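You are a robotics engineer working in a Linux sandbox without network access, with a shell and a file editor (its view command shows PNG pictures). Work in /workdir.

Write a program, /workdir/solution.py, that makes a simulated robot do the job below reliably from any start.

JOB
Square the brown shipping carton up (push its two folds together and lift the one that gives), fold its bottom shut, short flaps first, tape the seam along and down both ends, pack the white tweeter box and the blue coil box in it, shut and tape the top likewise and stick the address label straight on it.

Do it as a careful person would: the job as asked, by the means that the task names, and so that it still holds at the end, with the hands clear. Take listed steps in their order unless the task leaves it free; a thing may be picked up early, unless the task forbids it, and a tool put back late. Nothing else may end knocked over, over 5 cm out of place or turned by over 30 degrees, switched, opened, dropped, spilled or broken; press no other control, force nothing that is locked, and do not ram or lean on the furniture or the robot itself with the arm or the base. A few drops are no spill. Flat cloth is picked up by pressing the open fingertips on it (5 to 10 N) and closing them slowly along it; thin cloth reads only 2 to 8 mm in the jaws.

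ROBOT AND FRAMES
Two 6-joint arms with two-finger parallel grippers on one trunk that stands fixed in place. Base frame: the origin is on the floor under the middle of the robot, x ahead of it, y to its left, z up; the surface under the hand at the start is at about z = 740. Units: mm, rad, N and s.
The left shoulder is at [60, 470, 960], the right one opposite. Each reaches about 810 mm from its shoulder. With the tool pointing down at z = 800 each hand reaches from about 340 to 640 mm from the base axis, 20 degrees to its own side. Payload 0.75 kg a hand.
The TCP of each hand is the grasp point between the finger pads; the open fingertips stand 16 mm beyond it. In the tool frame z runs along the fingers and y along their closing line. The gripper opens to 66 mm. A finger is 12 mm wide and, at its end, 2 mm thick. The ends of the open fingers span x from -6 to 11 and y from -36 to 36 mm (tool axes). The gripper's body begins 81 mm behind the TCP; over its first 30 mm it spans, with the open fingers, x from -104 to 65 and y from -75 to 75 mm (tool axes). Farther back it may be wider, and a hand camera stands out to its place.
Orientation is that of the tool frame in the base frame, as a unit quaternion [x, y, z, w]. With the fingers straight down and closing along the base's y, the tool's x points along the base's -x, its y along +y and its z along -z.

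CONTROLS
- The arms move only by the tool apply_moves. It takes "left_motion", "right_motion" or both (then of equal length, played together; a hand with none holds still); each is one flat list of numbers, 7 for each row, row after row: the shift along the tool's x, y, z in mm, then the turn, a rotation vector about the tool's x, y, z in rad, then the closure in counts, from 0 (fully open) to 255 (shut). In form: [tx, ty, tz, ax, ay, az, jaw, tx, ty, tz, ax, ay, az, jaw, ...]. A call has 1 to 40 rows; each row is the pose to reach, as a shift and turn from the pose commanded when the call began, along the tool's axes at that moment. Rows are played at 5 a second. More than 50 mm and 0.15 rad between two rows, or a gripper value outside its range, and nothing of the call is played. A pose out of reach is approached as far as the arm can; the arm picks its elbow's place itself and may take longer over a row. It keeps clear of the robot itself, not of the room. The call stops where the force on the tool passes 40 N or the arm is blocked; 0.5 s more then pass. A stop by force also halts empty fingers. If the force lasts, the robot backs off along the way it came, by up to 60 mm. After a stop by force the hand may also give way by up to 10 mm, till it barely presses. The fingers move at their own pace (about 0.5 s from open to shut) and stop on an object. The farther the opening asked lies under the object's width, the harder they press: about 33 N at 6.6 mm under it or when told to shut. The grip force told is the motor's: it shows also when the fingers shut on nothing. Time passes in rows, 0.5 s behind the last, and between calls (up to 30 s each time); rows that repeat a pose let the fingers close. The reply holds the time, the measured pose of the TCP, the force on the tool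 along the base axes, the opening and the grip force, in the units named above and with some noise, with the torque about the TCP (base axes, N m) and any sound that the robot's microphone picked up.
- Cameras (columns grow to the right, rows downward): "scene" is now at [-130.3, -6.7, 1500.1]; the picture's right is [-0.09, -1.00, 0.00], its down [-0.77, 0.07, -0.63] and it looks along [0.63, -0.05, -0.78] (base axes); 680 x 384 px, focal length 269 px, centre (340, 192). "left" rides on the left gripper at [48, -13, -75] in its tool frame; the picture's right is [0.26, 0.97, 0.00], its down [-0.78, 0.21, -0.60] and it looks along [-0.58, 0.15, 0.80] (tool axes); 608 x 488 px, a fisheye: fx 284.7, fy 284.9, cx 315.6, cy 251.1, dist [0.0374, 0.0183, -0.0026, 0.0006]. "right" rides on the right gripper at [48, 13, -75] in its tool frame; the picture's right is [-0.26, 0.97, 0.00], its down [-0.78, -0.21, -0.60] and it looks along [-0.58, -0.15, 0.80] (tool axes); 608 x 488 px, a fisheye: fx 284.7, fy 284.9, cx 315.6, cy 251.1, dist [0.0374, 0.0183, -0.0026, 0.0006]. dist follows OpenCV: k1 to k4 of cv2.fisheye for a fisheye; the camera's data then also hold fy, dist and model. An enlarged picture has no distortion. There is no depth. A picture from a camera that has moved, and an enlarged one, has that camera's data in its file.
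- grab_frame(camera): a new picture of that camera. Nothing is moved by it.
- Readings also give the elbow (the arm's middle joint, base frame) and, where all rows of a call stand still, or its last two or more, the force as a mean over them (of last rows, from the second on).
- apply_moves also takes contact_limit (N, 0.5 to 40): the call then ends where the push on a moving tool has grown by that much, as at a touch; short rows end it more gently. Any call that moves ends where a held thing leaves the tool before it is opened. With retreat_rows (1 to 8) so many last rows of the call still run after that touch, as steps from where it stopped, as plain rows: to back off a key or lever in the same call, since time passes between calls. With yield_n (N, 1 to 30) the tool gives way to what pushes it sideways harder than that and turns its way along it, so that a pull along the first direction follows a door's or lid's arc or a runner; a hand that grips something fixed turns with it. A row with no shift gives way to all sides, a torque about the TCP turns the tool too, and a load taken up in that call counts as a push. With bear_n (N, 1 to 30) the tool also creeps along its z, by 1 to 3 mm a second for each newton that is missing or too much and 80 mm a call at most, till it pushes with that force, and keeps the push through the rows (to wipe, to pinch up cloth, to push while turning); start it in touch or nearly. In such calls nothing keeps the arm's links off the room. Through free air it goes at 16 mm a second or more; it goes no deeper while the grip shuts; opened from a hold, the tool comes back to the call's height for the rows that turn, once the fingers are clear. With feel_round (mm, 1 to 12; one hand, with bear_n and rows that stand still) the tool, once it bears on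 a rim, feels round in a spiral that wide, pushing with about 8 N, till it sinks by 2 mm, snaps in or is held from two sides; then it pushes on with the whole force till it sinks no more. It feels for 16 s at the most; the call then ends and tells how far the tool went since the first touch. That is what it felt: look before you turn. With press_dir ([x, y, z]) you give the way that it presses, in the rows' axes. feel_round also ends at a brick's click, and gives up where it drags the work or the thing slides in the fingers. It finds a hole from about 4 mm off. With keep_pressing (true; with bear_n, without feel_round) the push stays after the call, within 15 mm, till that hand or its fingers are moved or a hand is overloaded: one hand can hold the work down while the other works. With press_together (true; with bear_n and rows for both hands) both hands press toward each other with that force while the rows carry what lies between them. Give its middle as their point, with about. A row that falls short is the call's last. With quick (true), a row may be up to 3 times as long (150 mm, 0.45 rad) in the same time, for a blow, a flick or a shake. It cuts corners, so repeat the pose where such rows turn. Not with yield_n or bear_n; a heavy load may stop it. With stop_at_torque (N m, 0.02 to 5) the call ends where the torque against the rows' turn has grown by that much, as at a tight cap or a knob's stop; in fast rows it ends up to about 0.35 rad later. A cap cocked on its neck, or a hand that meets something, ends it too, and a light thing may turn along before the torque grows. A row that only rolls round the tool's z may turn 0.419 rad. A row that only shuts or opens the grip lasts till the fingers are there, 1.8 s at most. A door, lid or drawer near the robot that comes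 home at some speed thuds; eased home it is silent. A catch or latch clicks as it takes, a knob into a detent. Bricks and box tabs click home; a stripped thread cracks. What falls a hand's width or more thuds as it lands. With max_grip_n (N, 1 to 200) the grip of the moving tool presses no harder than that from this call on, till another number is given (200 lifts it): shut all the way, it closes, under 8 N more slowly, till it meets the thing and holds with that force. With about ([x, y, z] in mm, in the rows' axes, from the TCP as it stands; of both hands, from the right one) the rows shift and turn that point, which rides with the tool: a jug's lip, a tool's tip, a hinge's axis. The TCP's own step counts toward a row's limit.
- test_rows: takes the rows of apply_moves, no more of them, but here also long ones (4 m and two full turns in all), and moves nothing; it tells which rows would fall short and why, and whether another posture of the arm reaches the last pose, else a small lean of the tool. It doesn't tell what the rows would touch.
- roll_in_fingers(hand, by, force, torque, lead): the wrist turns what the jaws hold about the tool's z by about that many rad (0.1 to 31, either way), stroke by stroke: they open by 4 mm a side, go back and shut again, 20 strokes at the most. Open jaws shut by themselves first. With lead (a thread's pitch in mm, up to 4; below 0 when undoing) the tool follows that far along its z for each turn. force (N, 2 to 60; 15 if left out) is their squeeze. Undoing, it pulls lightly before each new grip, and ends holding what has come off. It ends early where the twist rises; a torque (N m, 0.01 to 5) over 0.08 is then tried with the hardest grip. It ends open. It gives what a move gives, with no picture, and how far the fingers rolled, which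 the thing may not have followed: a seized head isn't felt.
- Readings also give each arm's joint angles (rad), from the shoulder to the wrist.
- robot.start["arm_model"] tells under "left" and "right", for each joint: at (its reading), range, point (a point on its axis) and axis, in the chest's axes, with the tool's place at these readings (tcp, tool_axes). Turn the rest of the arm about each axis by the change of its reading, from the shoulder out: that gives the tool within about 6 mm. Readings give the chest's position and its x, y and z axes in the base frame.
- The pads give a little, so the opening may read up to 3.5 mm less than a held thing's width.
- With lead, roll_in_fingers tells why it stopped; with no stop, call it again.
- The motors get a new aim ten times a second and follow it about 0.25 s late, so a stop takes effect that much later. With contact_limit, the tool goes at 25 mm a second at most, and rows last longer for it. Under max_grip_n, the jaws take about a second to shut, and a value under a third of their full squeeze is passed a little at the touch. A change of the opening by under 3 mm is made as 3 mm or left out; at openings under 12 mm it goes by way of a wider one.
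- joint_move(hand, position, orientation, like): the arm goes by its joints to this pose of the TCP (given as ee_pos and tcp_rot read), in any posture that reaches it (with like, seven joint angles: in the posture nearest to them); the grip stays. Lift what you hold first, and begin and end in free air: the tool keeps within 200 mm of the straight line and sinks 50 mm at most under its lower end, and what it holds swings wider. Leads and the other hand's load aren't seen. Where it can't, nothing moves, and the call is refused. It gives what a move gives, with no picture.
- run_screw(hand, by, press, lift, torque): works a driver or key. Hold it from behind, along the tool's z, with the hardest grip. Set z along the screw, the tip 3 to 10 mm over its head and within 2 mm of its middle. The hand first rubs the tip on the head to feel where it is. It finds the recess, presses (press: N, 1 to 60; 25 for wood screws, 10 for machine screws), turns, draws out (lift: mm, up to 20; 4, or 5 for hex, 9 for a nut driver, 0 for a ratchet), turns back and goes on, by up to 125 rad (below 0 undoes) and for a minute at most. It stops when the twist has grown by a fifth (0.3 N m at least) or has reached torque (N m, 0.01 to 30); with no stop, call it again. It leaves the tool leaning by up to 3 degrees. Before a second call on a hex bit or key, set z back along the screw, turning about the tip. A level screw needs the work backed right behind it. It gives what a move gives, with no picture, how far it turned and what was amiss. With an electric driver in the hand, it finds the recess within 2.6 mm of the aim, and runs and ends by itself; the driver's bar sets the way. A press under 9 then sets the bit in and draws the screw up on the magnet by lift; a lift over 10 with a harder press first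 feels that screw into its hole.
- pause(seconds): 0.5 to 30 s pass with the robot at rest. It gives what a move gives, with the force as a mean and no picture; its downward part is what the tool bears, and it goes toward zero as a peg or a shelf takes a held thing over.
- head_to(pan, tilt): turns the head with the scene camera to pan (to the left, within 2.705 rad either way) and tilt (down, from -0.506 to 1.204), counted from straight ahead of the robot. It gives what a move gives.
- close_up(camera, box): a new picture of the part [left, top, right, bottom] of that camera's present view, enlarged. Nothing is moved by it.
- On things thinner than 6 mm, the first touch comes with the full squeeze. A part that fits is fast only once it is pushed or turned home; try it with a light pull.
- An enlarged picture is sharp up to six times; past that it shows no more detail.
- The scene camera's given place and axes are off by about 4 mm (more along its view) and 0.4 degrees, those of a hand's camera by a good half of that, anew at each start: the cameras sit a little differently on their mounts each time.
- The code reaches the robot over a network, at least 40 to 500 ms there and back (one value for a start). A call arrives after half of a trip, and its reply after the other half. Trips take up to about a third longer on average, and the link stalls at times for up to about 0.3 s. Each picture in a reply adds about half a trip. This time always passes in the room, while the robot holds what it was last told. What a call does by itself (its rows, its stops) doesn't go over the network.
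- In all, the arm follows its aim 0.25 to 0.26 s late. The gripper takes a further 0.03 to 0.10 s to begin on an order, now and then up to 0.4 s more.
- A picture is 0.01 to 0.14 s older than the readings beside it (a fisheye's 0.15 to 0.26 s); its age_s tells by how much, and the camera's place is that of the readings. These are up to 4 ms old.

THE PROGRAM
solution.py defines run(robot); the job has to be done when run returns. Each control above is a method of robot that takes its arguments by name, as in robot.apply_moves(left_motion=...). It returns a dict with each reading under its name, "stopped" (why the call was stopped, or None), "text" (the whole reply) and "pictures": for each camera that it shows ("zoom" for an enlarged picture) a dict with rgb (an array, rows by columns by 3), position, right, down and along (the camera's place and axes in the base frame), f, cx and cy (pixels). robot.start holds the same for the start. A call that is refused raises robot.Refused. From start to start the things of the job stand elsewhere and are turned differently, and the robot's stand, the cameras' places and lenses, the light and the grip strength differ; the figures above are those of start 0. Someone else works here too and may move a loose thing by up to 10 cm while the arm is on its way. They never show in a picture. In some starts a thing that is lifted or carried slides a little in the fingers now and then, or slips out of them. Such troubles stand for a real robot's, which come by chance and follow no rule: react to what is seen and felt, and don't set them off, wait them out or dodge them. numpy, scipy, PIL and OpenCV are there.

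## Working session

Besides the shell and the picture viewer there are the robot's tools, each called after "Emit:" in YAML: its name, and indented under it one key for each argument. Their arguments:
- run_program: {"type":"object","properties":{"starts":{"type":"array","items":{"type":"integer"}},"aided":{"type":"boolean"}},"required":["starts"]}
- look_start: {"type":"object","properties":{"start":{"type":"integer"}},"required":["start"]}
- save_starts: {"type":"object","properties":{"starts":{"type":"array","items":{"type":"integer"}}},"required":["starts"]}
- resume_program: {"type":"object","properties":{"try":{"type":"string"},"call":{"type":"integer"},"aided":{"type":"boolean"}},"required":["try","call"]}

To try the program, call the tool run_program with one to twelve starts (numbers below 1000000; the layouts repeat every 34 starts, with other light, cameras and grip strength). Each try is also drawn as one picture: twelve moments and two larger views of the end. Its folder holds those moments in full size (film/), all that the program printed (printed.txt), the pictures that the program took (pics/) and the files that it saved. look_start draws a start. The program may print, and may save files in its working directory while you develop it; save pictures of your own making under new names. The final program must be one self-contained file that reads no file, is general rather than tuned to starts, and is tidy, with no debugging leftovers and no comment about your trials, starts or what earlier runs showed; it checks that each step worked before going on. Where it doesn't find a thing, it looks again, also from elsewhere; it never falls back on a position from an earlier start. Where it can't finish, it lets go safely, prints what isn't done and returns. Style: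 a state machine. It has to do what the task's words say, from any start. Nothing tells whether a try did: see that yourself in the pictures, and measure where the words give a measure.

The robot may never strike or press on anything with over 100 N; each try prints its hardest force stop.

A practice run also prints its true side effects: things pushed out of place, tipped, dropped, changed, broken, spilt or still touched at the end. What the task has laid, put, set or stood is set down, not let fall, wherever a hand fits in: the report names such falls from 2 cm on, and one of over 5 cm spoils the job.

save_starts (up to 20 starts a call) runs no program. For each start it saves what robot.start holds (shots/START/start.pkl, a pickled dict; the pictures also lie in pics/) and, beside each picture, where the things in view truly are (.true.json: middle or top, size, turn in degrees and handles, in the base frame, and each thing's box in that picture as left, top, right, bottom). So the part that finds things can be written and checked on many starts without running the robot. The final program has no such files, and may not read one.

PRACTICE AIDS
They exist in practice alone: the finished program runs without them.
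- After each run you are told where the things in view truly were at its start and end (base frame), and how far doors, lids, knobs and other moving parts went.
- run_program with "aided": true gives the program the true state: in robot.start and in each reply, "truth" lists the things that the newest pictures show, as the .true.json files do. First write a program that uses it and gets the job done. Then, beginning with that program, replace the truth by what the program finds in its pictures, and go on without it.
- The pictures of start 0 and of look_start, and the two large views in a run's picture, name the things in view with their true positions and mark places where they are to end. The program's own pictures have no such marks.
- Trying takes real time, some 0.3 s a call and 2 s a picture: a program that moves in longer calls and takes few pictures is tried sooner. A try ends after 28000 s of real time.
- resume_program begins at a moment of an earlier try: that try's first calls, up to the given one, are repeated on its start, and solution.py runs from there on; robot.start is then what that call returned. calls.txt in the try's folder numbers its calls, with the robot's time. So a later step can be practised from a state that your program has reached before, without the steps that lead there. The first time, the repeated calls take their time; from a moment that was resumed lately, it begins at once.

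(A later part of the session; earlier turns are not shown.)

View /workdir/scratch/m.png

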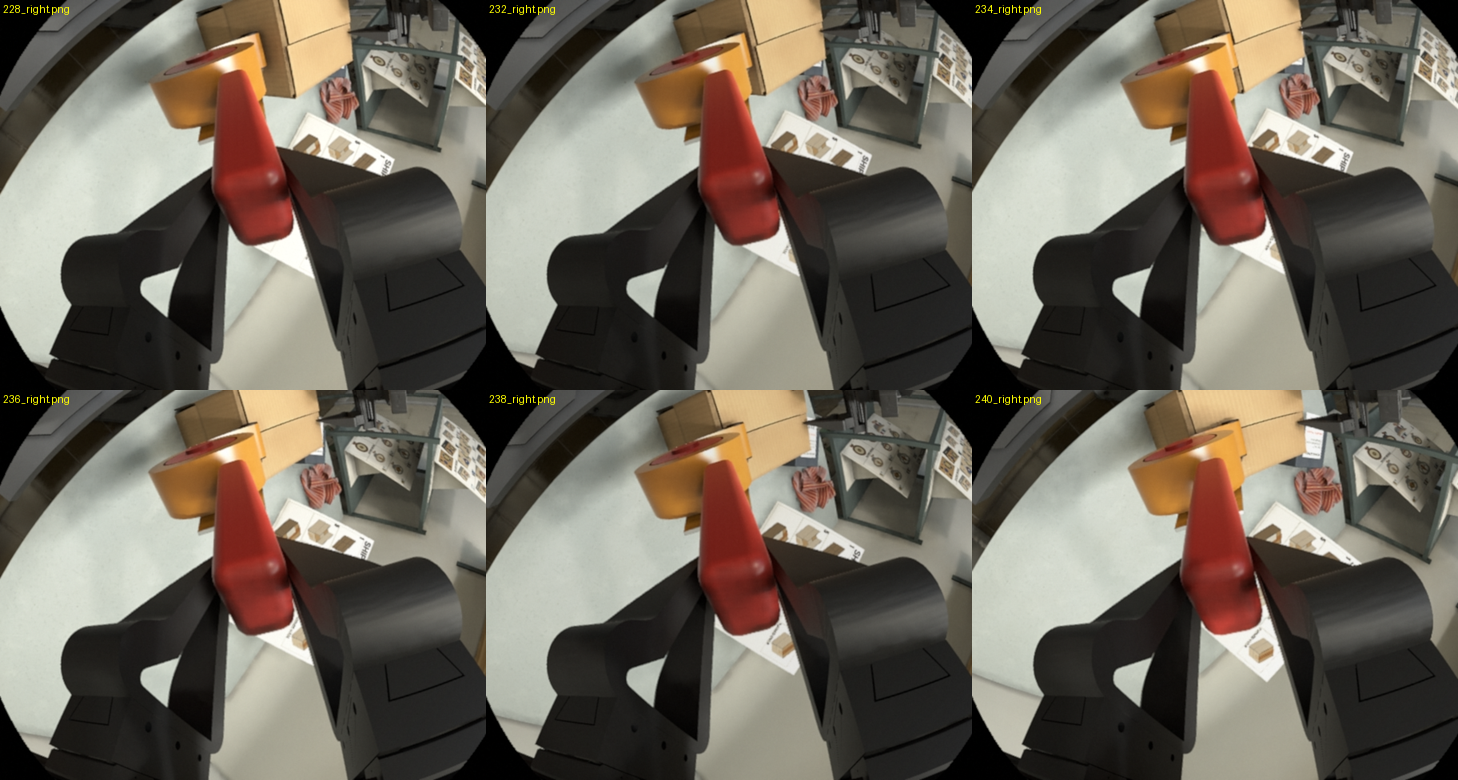

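```bash
cd /workdir; ls dev runs | head -100
```

```text
dev:
base.py
e1.py
e10.py
e11.py
e12.py
e13.py
e14.py
e15.py
e16.py
e17.py
e18.py
e19.py
e2.py
e20.py
e21.py
e22.py
e23.py
e24.py
e25.py
e26.py
e3.py
e4.py
e5.py
e6.py
e7.py
e8.py
e9.py

runs:
003_start0
004_start0
005_start27
006_start27
007_start27
008_start0
009_start0
010_start27
011_start27
012_start27
013_start27
014_start27
015_start27
016_start27
017_start27
018_start27
019_start27
020_start27
021_start27
022_start27
023_start27
024_start27
025_start27
026_start27
027_start27
028_start27
029_start27
030_start27
031_start27
032_start27
033_start27
034_start27
035_start27
036_start27
037_start27
038_start27
039_start27
040_start27
041_start27
042_start27
043_start27
```

```bash
cd /workdir; cat dev/base.py; echo ------; cat dev/e26.py
```

```text
import numpy as np, cv2, json, pickle, time
from scipy.spatial.transform import Rotation as Rot
np.set_printoptions(precision=1,suppress=True,linewidth=200)
X,Y,Z=np.eye(3)
def V(*a): return np.array(a,float)
def unit(v): v=np.asarray(v,float); return v/np.linalg.norm(v)
def rot(axis,deg): return Rot.from_rotvec(unit(axis)*np.radians(deg)).as_matrix()
def rv(R): return Rot.from_matrix(R).as_rotvec()
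def mat(v): return Rot.from_rotvec(v).as_matrix()
DOWN=np.diag([-1.,1,-1])
def tool(az,tilt=0,roll=0):
    """fingers lean by tilt (deg from straight down) toward azimuth az; roll about the fingers"""
    return rot(Z,az)@rot(Y,-tilt)@DOWN@rot(Z,roll)
SH={'left':V(60,470,960),'right':V(60,-470,960)}
SG={'left':-1,'right':1}
LO=V(-3.054,-1.815,0.035,-3.054,-1.8326,-3.054);HI=V(3.054,1.2217,3.1067,3.054,2.199,3.054)
def _rz(a): c,s=np.cos(a),np.sin(a); return np.array([[c,-s,0],[s,c,0],[0,0,1]])
def _ry(a): c,s=np.cos(a),np.sin(a); return np.array([[c,0,s],[0,1,0],[-s,0,c]])
def chain(h,q):
    s=SG[h];R1=_rz(s*q[0]);R2=R1@_ry(q[1]);e=SH[h]+R2@V(59.55,0,300);R3=R2@_ry(q[2]);w=e+R3@V(0,0,300)
    R4=R3@_rz(s*q[3]);R5=R4@_ry(q[4]);R6=R5@_rz(s*q[5]);p=w+R6@V(0,0,199.7)
    return p,R6,[SH[h],SH[h],e,w,w,w],[s*Z,R1[:,1],R1[:,1],s*R3[:,2],R4[:,1],s*R5[:,2]]
def fk(h,q): return chain(h,q)[:2]
def ik(h,p,R,flip=False):
    s=SG[h];w=p-R[:,2]*199.7-SH[h];a=np.arctan2(w[1],w[0]);r=np.hypot(w[0],w[1]);d=np.linalg.norm(w)
    L1=np.hypot(59.55,300);o=np.arctan2(59.55,300)
    c=(d*d-L1*L1-300**2)/(2*L1*300)
    if abs(c)>1: return None
    b=np.arccos(c);t=np.arctan2(r,w[2])-np.arctan2(300*np.sin(b),L1+300*np.cos(b))
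    q1=t-o;q2=b+o
    M=(_rz(a)@_ry(q1+q2)).T@R
    q4=np.arccos(np.clip(M[2,2],-1,1));q3=np.arctan2(M[1,2],M[0,2]);q5=np.arctan2(M[2,1],-M[2,0])
    if flip: q4=-q4;q3=q3-np.sign(q3)*np.pi;q5=q5-np.sign(q5)*np.pi
    return V(s*a,q1,q2,s*q3,q4,s*q5)
def ok(q,m=0.03): return q is not None and (q>LO+m).all() and (q<HI-m).all()
class Counted:
    def __init__(s,robot): s._r=robot;s.n=0
    def __getattr__(s,k):
        f=getattr(s._r,k)
        if k in ('start','Refused'): return f
        def g(**kw):
            s.n+=1
            return f(**kw)
        return g
class Bot:
    def __init__(s,robot,load=None):
        s.r=Counted(robot);s.last=robot.start;s.v={}
        s.cmd={h:s.pose(h) for h in SH};s.jaw={h:0 for h in SH}
        s.truth={}
        if load:
            s.cmd,s.jaw,s.v,s.r.n,s.last,s.sc=pickle.load(open('/workdir/runs/'+load+'.pkl','rb'))
        s.note(robot.start)
    def mark(s,name):
        print('MARK',name,s.r.n)
        sc=getattr(s,'sc',None)
        pickle.dump((s.cmd,s.jaw,s.v,s.r.n,{k:v for k,v in s.last.items() if k!='pictures'},sc and {k:v for k,v in sc.items() if k!='rgb'}),open(name+'.pkl','wb'))
    def head(s,pan,tilt): s.note(s.r.head_to(pan=pan,tilt=tilt));s.sc=None
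    def note(s,r):
        for t in r.get('truth') or []: s.truth[t['name'].replace('brown shipping carton','C').strip()]=t
        if 'left_ee_pos' in r: s.last=r
        return r
    def pose(s,h): return np.array(s.last[h+'_ee_pos']),Rot.from_quat(s.last[h+'_tcp_rot']).as_matrix()
    def q(s,h): return np.delete(np.array(s.last[h+'_joint angles']),2)
    def force(s,h): return np.array(s.last[h+'_ft_force'])
    def play(s,paths,**kw):
        """paths: hand -> list of (p,R,jaw)"""
        n=max(len(v) for v in paths.values())
        paths={h:v+[v[-1]]*(n-len(v)) for h,v in paths.items()}
        for h,v in paths.items():
            Q=track(h,s.q(h),v)
            if np.isnan(Q).any() or (Q<LO).any() or (Q>HI).any(): show(h,s.q(h),v,'WARN')
        for i in range(0,n,40):
            a={}
            for h,v in paths.items():
                p0,R0=s.cmd[h]
                a[h+'_motion']=[float(x) for p,R,j in v[i:i+40] for x in (*(R0.T@(p-p0)),*rv(R0.T@R),j)]
            r=s.note(s.r.apply_moves(**a,**kw))
            for h,v in paths.items():
                p,R,j=v[i:i+40][-1];s.cmd[h]=(p,R);s.jaw[h]=j
            if r['stopped']:
                print('STOP',r['stopped'][:90])
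                for h in paths: s.cmd[h]=s.pose(h)
                return r
        return r
    def line(s,h,pts,step=30,ang=0.12):
        p0,R0=s.cmd[h];j=s.jaw[h];out=[]
        for pt in pts:
            p=p0 if pt[0] is None else np.asarray(pt[0],float);R=R0 if len(pt)<2 or pt[1] is None else pt[1]
            if len(pt)>2: j=pt[2]
            w=rv(R0.T@R);n=int(max(1,np.ceil(np.linalg.norm(p-p0)/step),np.ceil(np.linalg.norm(w)/ang)))
            out+=[(p0+(p-p0)*k/n,R0@mat(w*k/n),j) for k in range(1,n+1)]
            p0,R0=p,R
        return out
    def go(s,h,p=None,R=None,jaw=None,step=30,ang=0.12,**kw):
        return s.play({h:s.line(h,[(p,R,s.jaw[h] if jaw is None else jaw)],step,ang)},**kw)
    def jm(s,h,p,R):
        q=ik(h,p,R)
        r=s.note(s.r.joint_move(hand=h,position=[float(x) for x in p],orientation=[float(x) for x in Rot.from_matrix(R).as_quat()],like=[float(x) for x in np.insert(q,2,0)]))
        s.cmd[h]=(np.asarray(p,float),R);return r
    def rep(s,h,tag=''):
        p,R=s.pose(h);pc,Rc=s.cmd[h]
        print(tag,h[0],'p',p,'err',p-pc,np.degrees(rv(R@Rc.T)),'F',s.force(h),'gap',s.last[h+'_finger_gap'])
    def grab(s,c): return s.note(s.r.grab_frame(camera=c))['pictures'][c]
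    def zoom(s,c,box): return s.note(s.r.close_up(camera=c,box=[int(x) for x in box]))['pictures']['zoom']
def project(c,P):
    d=np.atleast_2d(P)-c['position'];x,y,z=d@c['right'],d@c['down'],d@c['along']
    if c.get('model')=='fisheye':
        r=np.hypot(x,y)+1e-9;t=np.arctan2(r,z);k=c['dist'];td=t*(1+k[0]*t**2+k[1]*t**4+k[2]*t**6+k[3]*t**8)
        return np.stack([c['cx']+c['f']*td*x/r,c['cy']+c['fy']*td*y/r],-1)
    return np.stack([c['cx']+c['f']*x/z,c['cy']+c['f']*y/z],-1)
def rays(c,uv):
    uv=np.atleast_2d(uv).astype(float);x=(uv[:,0]-c['cx'])/c['f'];y=(uv[:,1]-c['cy'])/c.get('fy',c['f']);z=np.ones(len(x))
    if c.get('model')=='fisheye':
        td=np.hypot(x,y)+1e-9;t=td.copy();k=c['dist']
        for _ in range(12): t=td/(1+k[0]*t**2+k[1]*t**4+k[2]*t**6+k[3]*t**8)
        x,y,z=x/td*np.sin(t),y/td*np.sin(t),np.cos(t)
    d=np.outer(x,c['right'])+np.outer(y,c['down'])+np.outer(z,c['along'])
    return d/np.linalg.norm(d,axis=1,keepdims=True)
def onz(c,uv,z):
    d=rays(c,uv);return c['position']+d*((z-c['position'][2])/d[:,2])[:,None]
def zoom_at(b,cam,P,half):
    u,v=project(cam,P)[0];w=half;h=half*384/680
    l=np.clip(u-w,0,680-2*w);t=np.clip(v-h,0,384-2*h)
    return b.zoom('scene',[l,t,l+2*w,t+2*h])
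def loadpic(f):
    c=json.load(open(f.replace('.png','.json')))
    for k in ('position','right','down','along'): c[k]=np.array(c[k])
    c['rgb']=cv2.imread(f)[:,:,::-1].copy();return c
def snap(b,P,half=110,tag=''):
    c=getattr(b,'sc',None)
    if c is None: c=b.sc=b.grab('scene')
    b.truth={}
    z=zoom_at(b,c,P,half);T=b.truth
    s=' '.join('%s%s=%.0f'%(k.split()[1][0],k.split()[2][0],t['now']) for k,t in sorted(T.items()) if 'now' in t and k[0]=='C' and (abs(t['now'])>1.5 and k!='C back wall'))
    if 'C back wall' in T: s+=' th=%.0f'%(180-T['C back wall']['now'])
    C=T.get('C');I=T.get('C inside')
    print('SNAP',tag,s,'C',C and ([int(x) for x in C['centre']],int(C['yaw']),C['tilt']),'I',I and [int(x) for x in I['top']])
    return z
def gunpose(b):
    g=b.truth.get('red tape gun')
    return g and (g['centre'],g['yaw'],g['tilt'],g['foot_top_z'],g.get('handles'))
def state(b,P,half=100):
    c=getattr(b,'sc',None)
    if c is None: c=b.sc=b.grab('scene')
    b.truth={};zoom_at(b,c,P,half);T=b.truth
    th=[T[k]['now'] for k in ('C left wall','C right wall') if k in T]+[180-T[k]['now'] for k in ('C back wall',) if k in T]
    return (th[0] if th else -1),(T['C']['tilt'] if 'C' in T else -1)
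def tip(b,h,o=V(0,0,16)):
    p,Rr=b.pose(h);return p+Rr@o
def track(h,q,poses):
    out=[]
    for P in poses:
        c=[]
        for f in (0,1):
            k=ik(h,P[0],P[1],f)
            if k is None: continue
            for i in (3,5): k[i]+=2*np.pi*np.round((q[i]-k[i])/(2*np.pi))
            c.append(k)
        if not c: out.append(q*np.nan);continue
        q=min(c,key=lambda k:np.abs(k-q).sum());out.append(q)
    return np.array(out)
def show(h,q,poses,tag=''):
    Q=np.degrees(track(h,q,poses+poses[-1:]));print(tag,h[0],'min',np.nanmin(Q,0).round(),'max',np.nanmax(Q,0).round(),'step %.0f'%np.nanmax(np.abs(np.diff(Q,axis=0))),'NAN' if np.isnan(Q).any() else '')
def box(b,P=V(380,-150,880),half=130,tag='',end='bottom'):
    """upright carton from truth: centre, u (left wall -> right wall), v (front -> back)"""
    c=getattr(b,'sc',None)
    if c is None: c=b.sc=b.grab('scene')
    b.truth={};zoom_at(b,c,P,half);T=b.truth
    W={k:np.array(T[n]['centre']) for k,n in (('f','C'),('b','C back wall'),('l','C left wall'),('r','C right wall')) if n in T}
    fl=' '.join('%s%s=%.0f'%(k.split()[1][0],k.split()[2][0],t['now']) for k,t in sorted(T.items()) if k.endswith('flap') and abs(t['now'])>1.5)
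    th=[T[k]['now'] for k in ('C left wall','C right wall') if k in T]+[180-T[k]['now'] for k in ('C back wall',) if k in T]
    cen=(W['f']+W['b'])/2 if 'f' in W and 'b' in W else (W['l']+W['r'])/2 if 'l' in W and 'r' in W else None
    print('BOX',tag,cen,'yaw',T['C']['yaw'] if 'C' in T else None,'tilt',T['C']['tilt'] if 'C' in T else None,'th',th[:1],fl,[k for k in T if 'tape' in k and 'gun' not in k] or '')
    return cen,W
def frame(b,tag=''):
    cen,W=box(b,tag=tag)
    u=unit((W['r']-W['l'])*V(1,1,0)) if 'r' in W and 'l' in W else rot(Z,b.truth['C']['yaw'])@X
    return cen,u,np.cross(Z,u)
def azim(d): return np.degrees(np.arctan2(d[1],d[0]))
def gunframe(b,h='right',P=None):
    """true gun pose: roller centre and axes (y from the closing line)"""
    b.truth={};p,Rr=b.pose(h);b.grab(h)
    if 'red tape gun' not in b.truth: print('no gun',list(b.truth));return None,None
    g=b.truth['red tape gun']
    cen=np.array(g['centre']);d=unit(cen-np.array(g['handles'][0]));y=-Rr[:,1]
    z=unit(np.cross(d,y));y=np.cross(z,d);G=np.stack([d,y,z],1)@rot(Z,-np.degrees(np.arctan2(17,93)))
    return cen-G@V(-141.5,50.5,0),G
def gunR(s,lean):
    l=np.radians(lean);x=-(np.cos(l)*Z+np.sin(l)*s);y=-s*np.cos(l)+Z*np.sin(l)
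    return np.stack([x,y,np.cross(x,y)],1)
class GunT:
    """roller control from the true state (practice only)"""
    def __init__(g,b,c,s,T): g.b,g.c,g.s,g.T=b,c,s,T;g.w=np.cross(Z,s)
    def P(g,a,z,lean,w=0):
        Rt=gunR(g.s,lean)@g.T[1].T;return (g.c+g.s*a+Z*z+g.w*w-Rt@g.T[0],Rt,255)
    def go(g,a,z,lean,w=0,step=5):
        b=g.b;b.play({'right':b.line('right',[g.P(a,z,lean,w)],step=step,ang=0.04)});return g.look((a,z,lean))
    def look(g,tag=''):
        b=g.b;O,G=gunframe(b)
        if O is None: return
        p,Rr=b.pose('right');d=O-g.c;r=V(d@g.s,d@g.w,d[2])
        fl=[int(b.truth[k]['now']) for k in ('C front bottom flap','C back bottom flap') if k in b.truth]
        print(tag,'rol',r.round(),'ln %.0f sd %.0f'%(-np.degrees(np.arcsin(G[:,0]@g.s)),np.degrees(np.arcsin(G[2,2]))),'in',(Rr.T@(O-p)).round(),fl,b.truth['C inside']['top'] if 'C inside' in b.truth else '',[(k,t) for k,t in b.truth.items() if 'tape' in k and 'gun' not in k] or '')
        return r
------
def run(robot):
    b=Bot(robot,'041_start27/pre');L,R='left','right'
    c=V(357,-219.5,919);u=rot(Z,-104)@X;s=-u
    g=GunT(b,c,s,b.v['T']);b.go(R,b.cmd[R][0]-s*20+Z*10)
    for k in range(2):
        O,G=gunframe(b);pc,Rc=b.cmd[R];g.T=[Rc.T@(O-pc),Rc.T@G];g.go(-145,-45,-45)
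    r=g.go(-125,-40,-45);r=g.go(-110,-25,-45);z=-25
    while r[2]<8 and z<90:
        z+=15;r=g.go(-110,z,-45)
    b.mark('corner')
    a=r[0]+15;z=z-r[2]+12
    for da,dz,l in ((20,0,-40),(45,-15,-30),(75,-35,-20),(100,-45,-20)):
        r=g.go(a+da,z+dz,l)
    box(b);b.v['T']=g.T;b.mark('mid');snap(b,c,70)
```

```bash
cd /workdir; cat dev/e9.py; echo -----; cat dev/e14.py; echo -----; cat dev/e15.py; echo -----; cat dev/e16.py; echo -----; cat dev/e19.py; echo -----; cat dev/e21.py; echo ----; cat dev/e25.py
```

```text
def run(robot):
    b=Bot(robot);L,R='left','right'
    b.head(-0.35,0.85)
    state(b,V(400,-300,750))
    C=b.truth['C'];yaw=C['yaw'];u=rot(Z,yaw)@X;v=np.cross(Z,u);c=V(*C['centre'][:2],740)
    A=c-110*u;B=c+260*u
    RL=tool(yaw,35,90)
    RR=rot(v,14)@tool(yaw+90);off=V(0,-33,16)
    pl=A-7*u-16*RL[:,2]+Z*2
    pr=B+10*u-RR@off
    b.jm(R,pr+Z*100,RR);b.jm(L,pl+Z*140,RL)
    b.play({L:b.line(L,[(pl+Z*60,RL,255),(pl+Z*20,RL)]),R:b.line(R,[(pr+Z*60,RR,0),(pr+Z*20,RR)])})
    for dz in (6,1,-2):
        b.play({L:b.line(L,[(pl+Z*dz,RL)],step=4),R:b.line(R,[(pr+Z*dz,RR)],step=4)})
    z0=tip(b,R,off)[2]
    for k in range(8):
        e=z0+7-tip(b,R,off)[2]
        if e<0.7: break
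        b.go(R,b.cmd[R][0]+Z*e)
    p0=b.cmd[R][0]
    for push,lift in ((34,0),(36,24),(42,24),(48,24)):
        r=b.play({R:b.line(R,[(p0-u*push+Z*lift,None)],step=5)})
        th,tl=state(b,c+70*u)
        print(push,'F %.0f th %.0f/%d'%(b.force(R)@u,th,tl),end='|')
        if th>7: break
    print()
    t=tip(b,R,off);D=t-u*147;D[2]=743
    def arc(th,push=0,dz=0):
        t=np.radians(th);return D+150*np.cos(t)*u+Z*(150*np.sin(t)+dz)-u*push-RR@off
    for a,push in ((25,14),(45,8),(65,5),(86,3)):
        b.play({R:b.line(R,[(arc(a-10,push),None),(arc(a,push),None)],step=10)})
        print(a,state(b,c+70*u+Z*50),b.force(R),b.force(L))
    b.v=dict(u=u,c=c,yaw=yaw,D=D);b.mark('up')
    b.go(R,arc(86,3,-28),step=5);print(state(b,c+70*u+Z*50),b.force(R))
    b.play({L:b.line(L,[(pl-u*10+Z*8,RL),(pl-u*100+Z*120,RL),(pl-u*200+Z*250,RL)],step=15)});print(state(b,c+70*u+Z*50),b.force(R))
    for seq in ((95,105,115),(125,135),(120,105,92)):
        b.play({R:b.line(R,[(arc(a,0,-28),None) for a in seq],step=10)})
        print(seq,state(b,c+Z*50),b.force(R),b.truth['C']['centre'])
    b.go(R,b.cmd[R][0]+Z*80,step=8);print(state(b,c+Z*50))
    b.r.pause(seconds=20);print(state(b,c+Z*50))
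    b.mark('sq')
-----
def run(robot):
    b=Bot(robot,'014_start27/up');L,R='left','right'
    u,c,yaw,D=[b.v[k] for k in ('u','c','yaw','D')];v=np.cross(Z,u)
    RR=b.cmd[R][1];off=V(0,-33,16);pl,RL=b.cmd[L]
    def arc(th,push=0,dz=0):
        t=np.radians(th);return D+150*np.cos(t)*u+Z*(150*np.sin(t)+dz)-u*push-RR@off
    def wait(t):
        for k in range(t//30): b.r.pause(seconds=30)
    def tube():
        s=state(b,V(400,-230,800),130);C=b.truth['C'];yaw=C['yaw'];u=rot(Z,yaw)@X;v=np.cross(Z,u);print('tube',s,C['centre'],yaw)
        return V(*C['centre'][:2],740),yaw,u,v
    b.go(R,arc(86,3,-4),step=5)
    b.play({L:b.line(L,[(pl-u*10+Z*8,RL),(pl-u*100+Z*120,RL),(pl-u*200+Z*250,RL)],step=15)})
    b.play({R:b.line(R,[(arc(a,3,-6),None) for a in (90,95,100,105,110,115,120,125,130,132)],step=10)})
    wait(90);tube()
    b.play({R:b.line(R,[(arc(a,3,12),None) for a in (128,120,110,100,95)]+[(arc(90,0,70),None)],step=10)})
    c,yaw,u,v=tube();b.mark('sq')
    Rp=tool(yaw+90,15);p=c-140*v+Z*156
    b.go(R,b.cmd[R][0]+Z*20,jaw=255)
    b.play({R:b.line(R,[(p+Z*60,Rp),(p,Rp),(p+v*62,Rp),(p+v*40+Z*90,Rp,0)],step=15)})
    c,yaw,u,v=tube()
    Rg=tool(yaw+90,50,90);g=c+u*45-v*88+Z*152-Rg[:,2]*16
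    path=b.line(R,[(g-v*55+Z*60,Rg),(g-v*55,Rg),(g,Rg)],step=15);show(R,b.q(R),path)
    b.play({R:path});b.rep(R)
    g=g+Z*22-v*4;b.go(R,g,jaw=255,step=5);b.rep(R);tube()
    b.v=dict(u=u,v=v,yaw=yaw);b.mark('pinch')
    g2=V(450,-195,1065);Rz=rot(Z,-88-yaw)
    path=[(g+(g2-g)*V(k/16,k/16,min(1,k/10)),rot(u,-50*max(0,k-3)/13)@Rg,255) for k in range(1,17)];show(R,b.q(R),path)
    b.play({R:path});box(b)
    b.play({R:b.line(R,[(g2,Rz@rot(u,-58)@Rg),(g2-Z*60,None)],step=10)});box(b)
    for k in range(8):
        b.go(R,b.cmd[R][0]-Z*8,step=4);cen,W=box(b);print(b.pose(R)[0],b.force(R))
        if cen[2]<868: break
    b.mark('stood')
-----
def run(robot):
    b=Bot(robot,'026_start27/sq');L,R='left','right'
    def tube():
        s=state(b,V(400,-230,800),130);C=b.truth['C'];yaw=C['yaw'];u=rot(Z,yaw)@X;v=np.cross(Z,u);print('tube',s,C['centre'],yaw)
        return V(*C['centre'][:2],740),yaw,u,v
    c,yaw,u,v=tube()
    Rp=tool(yaw+90,15);p=c-140*v+Z*156
    b.go(R,b.cmd[R][0]+Z*20,jaw=255)
    b.play({R:b.line(R,[(p+Z*60,Rp),(p,Rp),(p+v*62,Rp),(p+v*40+Z*90,Rp,0)],step=15)})
    c,yaw,u,v=tube()
    Rg=tool(yaw+90,50,-90);g=c-v*88+Z*152-Rg[:,2]*16
    b.play({R:b.line(R,[(g-v*55+Z*60,Rg),(g-v*55,Rg),(g,Rg)],step=15)});b.rep(R)
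    g=g+Z*22-v*4;b.go(R,g,jaw=255,step=5);b.rep(R);tube()
    b.v=dict(u=u,v=v,yaw=yaw);b.mark('pinch')
    g2=V(450,-195,1065);Rz=rot(Z,-90-yaw)
    path=[(g+(g2-g)*V(k/16,k/16,min(1,k/10)),rot(u,-50*max(0,k-3)/13)@Rg,255) for k in range(1,17)]
    b.play({R:path});box(b)
    b.play({R:b.line(R,[(g2,Rz@rot(u,-58)@Rg),(g2-Z*60,None)],step=10)});box(b)
    for k in range(8):
        b.go(R,b.cmd[R][0]-Z*8,step=4);cen,W=box(b);print(b.pose(R)[0],b.force(R))
        if cen[2]<868: break
    b.go(R,None,Rz@rot(u,-50)@Rg);box(b)
    b.go(R,jaw=100);b.go(R,b.cmd[R][0]+Z*70,step=15);box(b)
    b.mark('stood')
-----
def run(robot):
    b=Bot(robot,'027_start27/stood');L,R='left','right'
    def short(sg,roll):
        c,u,v=frame(b);n=-sg*u;H=V(*c[:2],913.5)-n*110
        R0=tool(azim(-n),45,roll);side=-R0[:,0]
        R1=rot(np.cross(side,Z),15)@tool(azim(-n),0,roll)
        def P(a,z,Rr): return (H+n*a+Z*(z+4)+side*22-Rr[:,2]*16,Rr,255)
        b.go(R,V(*b.cmd[R][0][:2],1070))
        b.play({R:b.line(R,[P(-15,130,R0),P(-15,92,R0)])});b.rep(R)
        for seq in ([P(-12,68,R0)],[P(5,52,R0)],[P(25,38,R0),P(37,22,R0)],[P(38,10,R1),P(38,0,R1)],[P(30,-26,R1)]):
            b.play({R:b.line(R,seq,step=6)});box(b)
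        b.rep(R);b.r.pause(seconds=30);box(b)
        b.play({R:b.line(R,[P(38,10,R1),P(38,110,R1)],step=15)});box(b)
    short(-1,90);b.mark('s1')
    short(1,-90);b.mark('s2')
-----
def run(robot):
    b=Bot(robot,'030_start27/s3');L,R='left','right'
    def crimp(sg,roll,fs):
        c,u,v=frame(b);n=-sg*u;H=V(*c[:2],913.5)-n*110
        R0=tool(azim(-n),0,roll);side=-R0[:,0]
        R1=rot(np.cross(side,Z),15)@R0
        def P(a,z,j=0): return (H+n*a+Z*(z+2)+side*22-R1[:,2]*16,R1,j)
        b.play({R:b.line(R,[P(15,110),P(15,20)])})
        for f in fs:
            b.play({R:b.line(R,[P(15,-30)],step=8)});box(b)
            r=b.play({R:[P(12,-30,255)]*8},max_grip_n=f);box(b,tag=f);b.rep(R);print(r['right_grasp_force'])
            b.play({R:b.line(R,[P(12,-30),P(12,-30),P(15,20)],step=15)});box(b)
        b.go(R,P(15,110)[0])
    crimp(-1,90,(10,18))
    crimp(1,-90,(33,));b.mark('s4')
-----
def run(robot):
    b=Bot(robot,'031_start27/s4');L,R='left','right'
    c,u,v=frame(b);C=V(*c[:2],917.5)
    RL=tool(azim(u),40,0);RR=tool(azim(-u),30,180)
    def PL(a,z,uu=-50,j=255): return (C+u*uu-v*(76-a)+Z*(z+2)-RL[:,2]*16,RL,j)
    def PR(a,z,uu=-45): return (C+u*uu+v*(76-a)+Z*(z+2)-RR[:,2]*16,RR,255)
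    def both(seq,step=6): b.play({L:b.line(L,[PL(*s) for s in seq],step=step),R:b.line(R,[PR(*s) for s in seq],step=step)})
    b.jm(L,PL(-30,150,-100)[0],RL)
    b.play({R:b.line(R,[PR(-30,130)])},max_grip_n=200)
    both([(-30,100),(-30,58)],15);b.rep(L);b.rep(R);box(b)
    for s in ((-8,58),(12,56),(29,50),(42,38),(50,20),(52,6),(52,-4)):
        both([s]);box(b)
    b.rep(L);b.rep(R)
    b.go(R,PR(52,-3,30)[0],step=10);box(b)
    b.play({L:b.line(L,[PL(52,5),PL(64,6,-58,128),PL(76,6,-65,0),PL(76,6,-65,0),PL(76,-6,-65,0)],step=6)});box(b);b.rep(L)
    b.go(R,PR(52,100,60)[0],step=15);box(b);b.rep(L)
    b.v=dict(c=c,u=u,v=v);b.mark('held')
----
def run(robot):
    b=Bot(robot,'033_start27/held');L,R='left','right'
    yaw=10;x=rot(Z,yaw)@X;h=V(371,-628,769)
    Rg=tool(yaw,0,180)
    b.go(R,V(*b.cmd[R][0][:2],1100))
    b.jm(R,h+Z*250,Rg)
    b.play({R:b.line(R,[(h+Z*60,Rg,0),(h-Z*5,Rg,0)],step=20)})
    b.play({R:[(h-Z*5,Rg,255)]*5})
    o=h+x*235
    b.play({R:b.line(R,[(o-x*235*np.cos(a)+Z*235*np.sin(a),Rg) for a in np.radians([15,30,45,55,62])]+[(o-x*110+Z*260,Rg)],step=15)})
    b.play({R:[b.cmd[R]+(255,)]*12},max_grip_n=8)
    b.play({R:[b.cmd[R]+(255,)]*5},max_grip_n=200)
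    c=V(357,-219.5,919);u=rot(Z,-104)@X;s=-u
    O,G=gunframe(b);p,Rr=b.pose(R);T=[Rr.T@(O-p),Rr.T@G];print(T[0])
    if T[0][2]<200: return
    def tp(O,G): Rt=G@T[1].T;return (O-Rt@T[0],Rt,255)
    def P(a,z,lean): return tp(c+s*a+Z*z,gunR(s,lean))
    def look(tag):
        O,G=gunframe(b)
        if O is None: return
        p,Rr=b.pose(R);print(tag,'roller',V((O-c)@s,(O-c)@np.cross(Z,s),O[2]-c[2]),'lean %.0f side %.0f'%(-np.degrees(np.arcsin(G[:,0]@s)),np.degrees(np.arcsin(G[2,2]))),'inhand',Rr.T@(O-p),'F',b.force(R),[(k,t) for k,t in b.truth.items() if 'tape' in k and 'gun' not in k] or '')
        return O,G
    b.play({R:b.line(R,[(V(400,-520,1100),tool(10+78,0,180)),(V(330,-470,1100),tool(10+156,0,180)),P(-160,-50,-45)],step=15,ang=0.1)})
    for k in range(2):
        O,G=look('pre');pc,Rc=b.cmd[R];T[:]=[Rc.T@(O-pc),Rc.T@G]
        b.play({R:b.line(R,[P(-150,-50,-45)],step=10,ang=0.06)})
    look('pre');b.v=dict(T=T);b.mark('pre')
    for a,z,l in ((-126,-50,-45),(-116,-50,-45),(-116,-25,-45),(-116,0,-45),(-112,14,-45),(-100,14,-30),(-70,10,-20),(-40,10,-20)):
        b.play({R:b.line(R,[P(a,z,l)],step=5,ang=0.04)});look((a,z))
    box(b);b.mark('mid');snap(b,c,70)
```

View /workdir/start0/pics/000_scene.png

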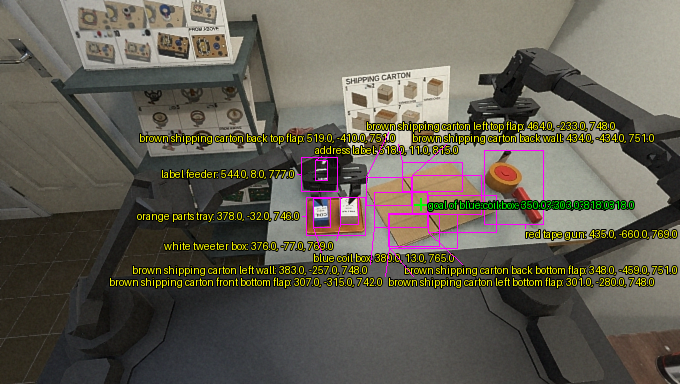

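```bash
cd /workdir; ls runs/043_start27 runs/043_start27/pics runs/043_start27/film; cat runs/043_start27/printed.txt
```

```text
runs/043_start27:
calls.txt
corner.pkl
film
film.png
mid.pkl
pics
printed.txt
solution.py

runs/043_start27/film:
00_613s.png
01_613s.png
02_613s.png
03_613s.png
04_613s.png
05_613s.png
06_640s.png
07_640s.png
08_640s.png
09_640s.png
10_640s.png
11_640s.png

runs/043_start27/pics:
217_right.json
217_right.png
219_right.json
219_right.png
221_right.json
221_right.png
222_right.json
222_right.png
224_right.json
224_right.png
226_right.json
226_right.png
228_right.json
228_right.png
230_right.json
230_right.png
232_right.json
232_right.png
234_right.json
234_right.png
236_right.json
236_right.png
238_right.json
238_right.png
240_right.json
240_right.png
242_right.json
242_right.png
244_right.json
244_right.png
245_zoom.json
245_zoom.png
246_zoom.json
246_zoom.png
(-145, -45, -45) rol [-149.    1.  -46.] ln -45 sd 1 in [ 57.  16. 267.] [90, 89] [358.0, -216.0, 911.0] 
(-145, -45, -45) rol [-145.   -1.  -43.] ln -45 sd -0 in [ 55.  18. 268.] [90, 89] [358.0, -216.0, 911.0] 
(-125, -40, -45) rol [-127.    1.  -40.] ln -45 sd -0 in [ 57.  16. 267.] [90, 89] [358.0, -216.0, 911.0] 
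(-110, -25, -45) rol [-125.   -0.  -46.] ln -40 sd 0 in [ 55.  -1. 270.] [90, 89] [358.0, -216.0, 911.0] 
(-110, -10, -45) rol [-126.   -2.  -32.] ln -40 sd 0 in [ 55.  -2. 269.] [90, 89] [358.0, -216.0, 911.0] 
(-110, 5, -45) rol [-126.   -0.  -17.] ln -40 sd 1 in [ 56.  -2. 269.] [90, 89] [358.0, -216.0, 911.0] 
(-110, 20, -45) rol [-124.   -6.   -1.] ln -41 sd -0 in [ 52.  -1. 270.] [90, 89] [358.0, -216.0, 911.0] 
(-110, 35, -45) rol [-121.   -6.   17.] ln -41 sd -0 in [ 52.  -1. 270.] [90, 89] [358.0, -216.0, 911.0] 
MARK corner 196
(np.float64(-86.2007291375388), np.float64(30.43535581458309), -40) rol [-95.  -7.  15.] ln -36 sd -0 in [ 49.  -1. 271.] [90, 89] [358.0, -216.0, 911.0] 
(np.float64(-61.2007291375388), np.float64(15.43535581458309), -30) rol [-57. -11.  11.] ln -29 sd -1 in [ 45.  14. 271.] [90, 90] [358.0, -216.0, 911.0] 
(np.float64(-31.2007291375388), np.float64(-4.56464418541691), -20) rol [ -4. -12.  13.] ln -24 sd -2 in [ 46.  38. 267.] [90, 90] [358.0, -216.0, 911.0] 
(np.float64(-6.200729137538801), np.float64(-14.56464418541691), -20) rol [ 31. -13.  12.] ln -26 sd -2 in [ 47.  47. 265.] [90, 90] [358.0, -216.0, 911.0] 
BOX  [ 357.5 -219.   866. ] yaw -104.0 tilt 90 th [87.4] bb=90 fb=90 ft=-4 lb=92 rb=98 
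MARK mid 205
SNAP  bb=90 fb=90 ft=-4 lb=92 lw=87 rb=98 rw=87 th=87 C ([284, -197, 866], -104, 90) I [358, -216, 911]
```

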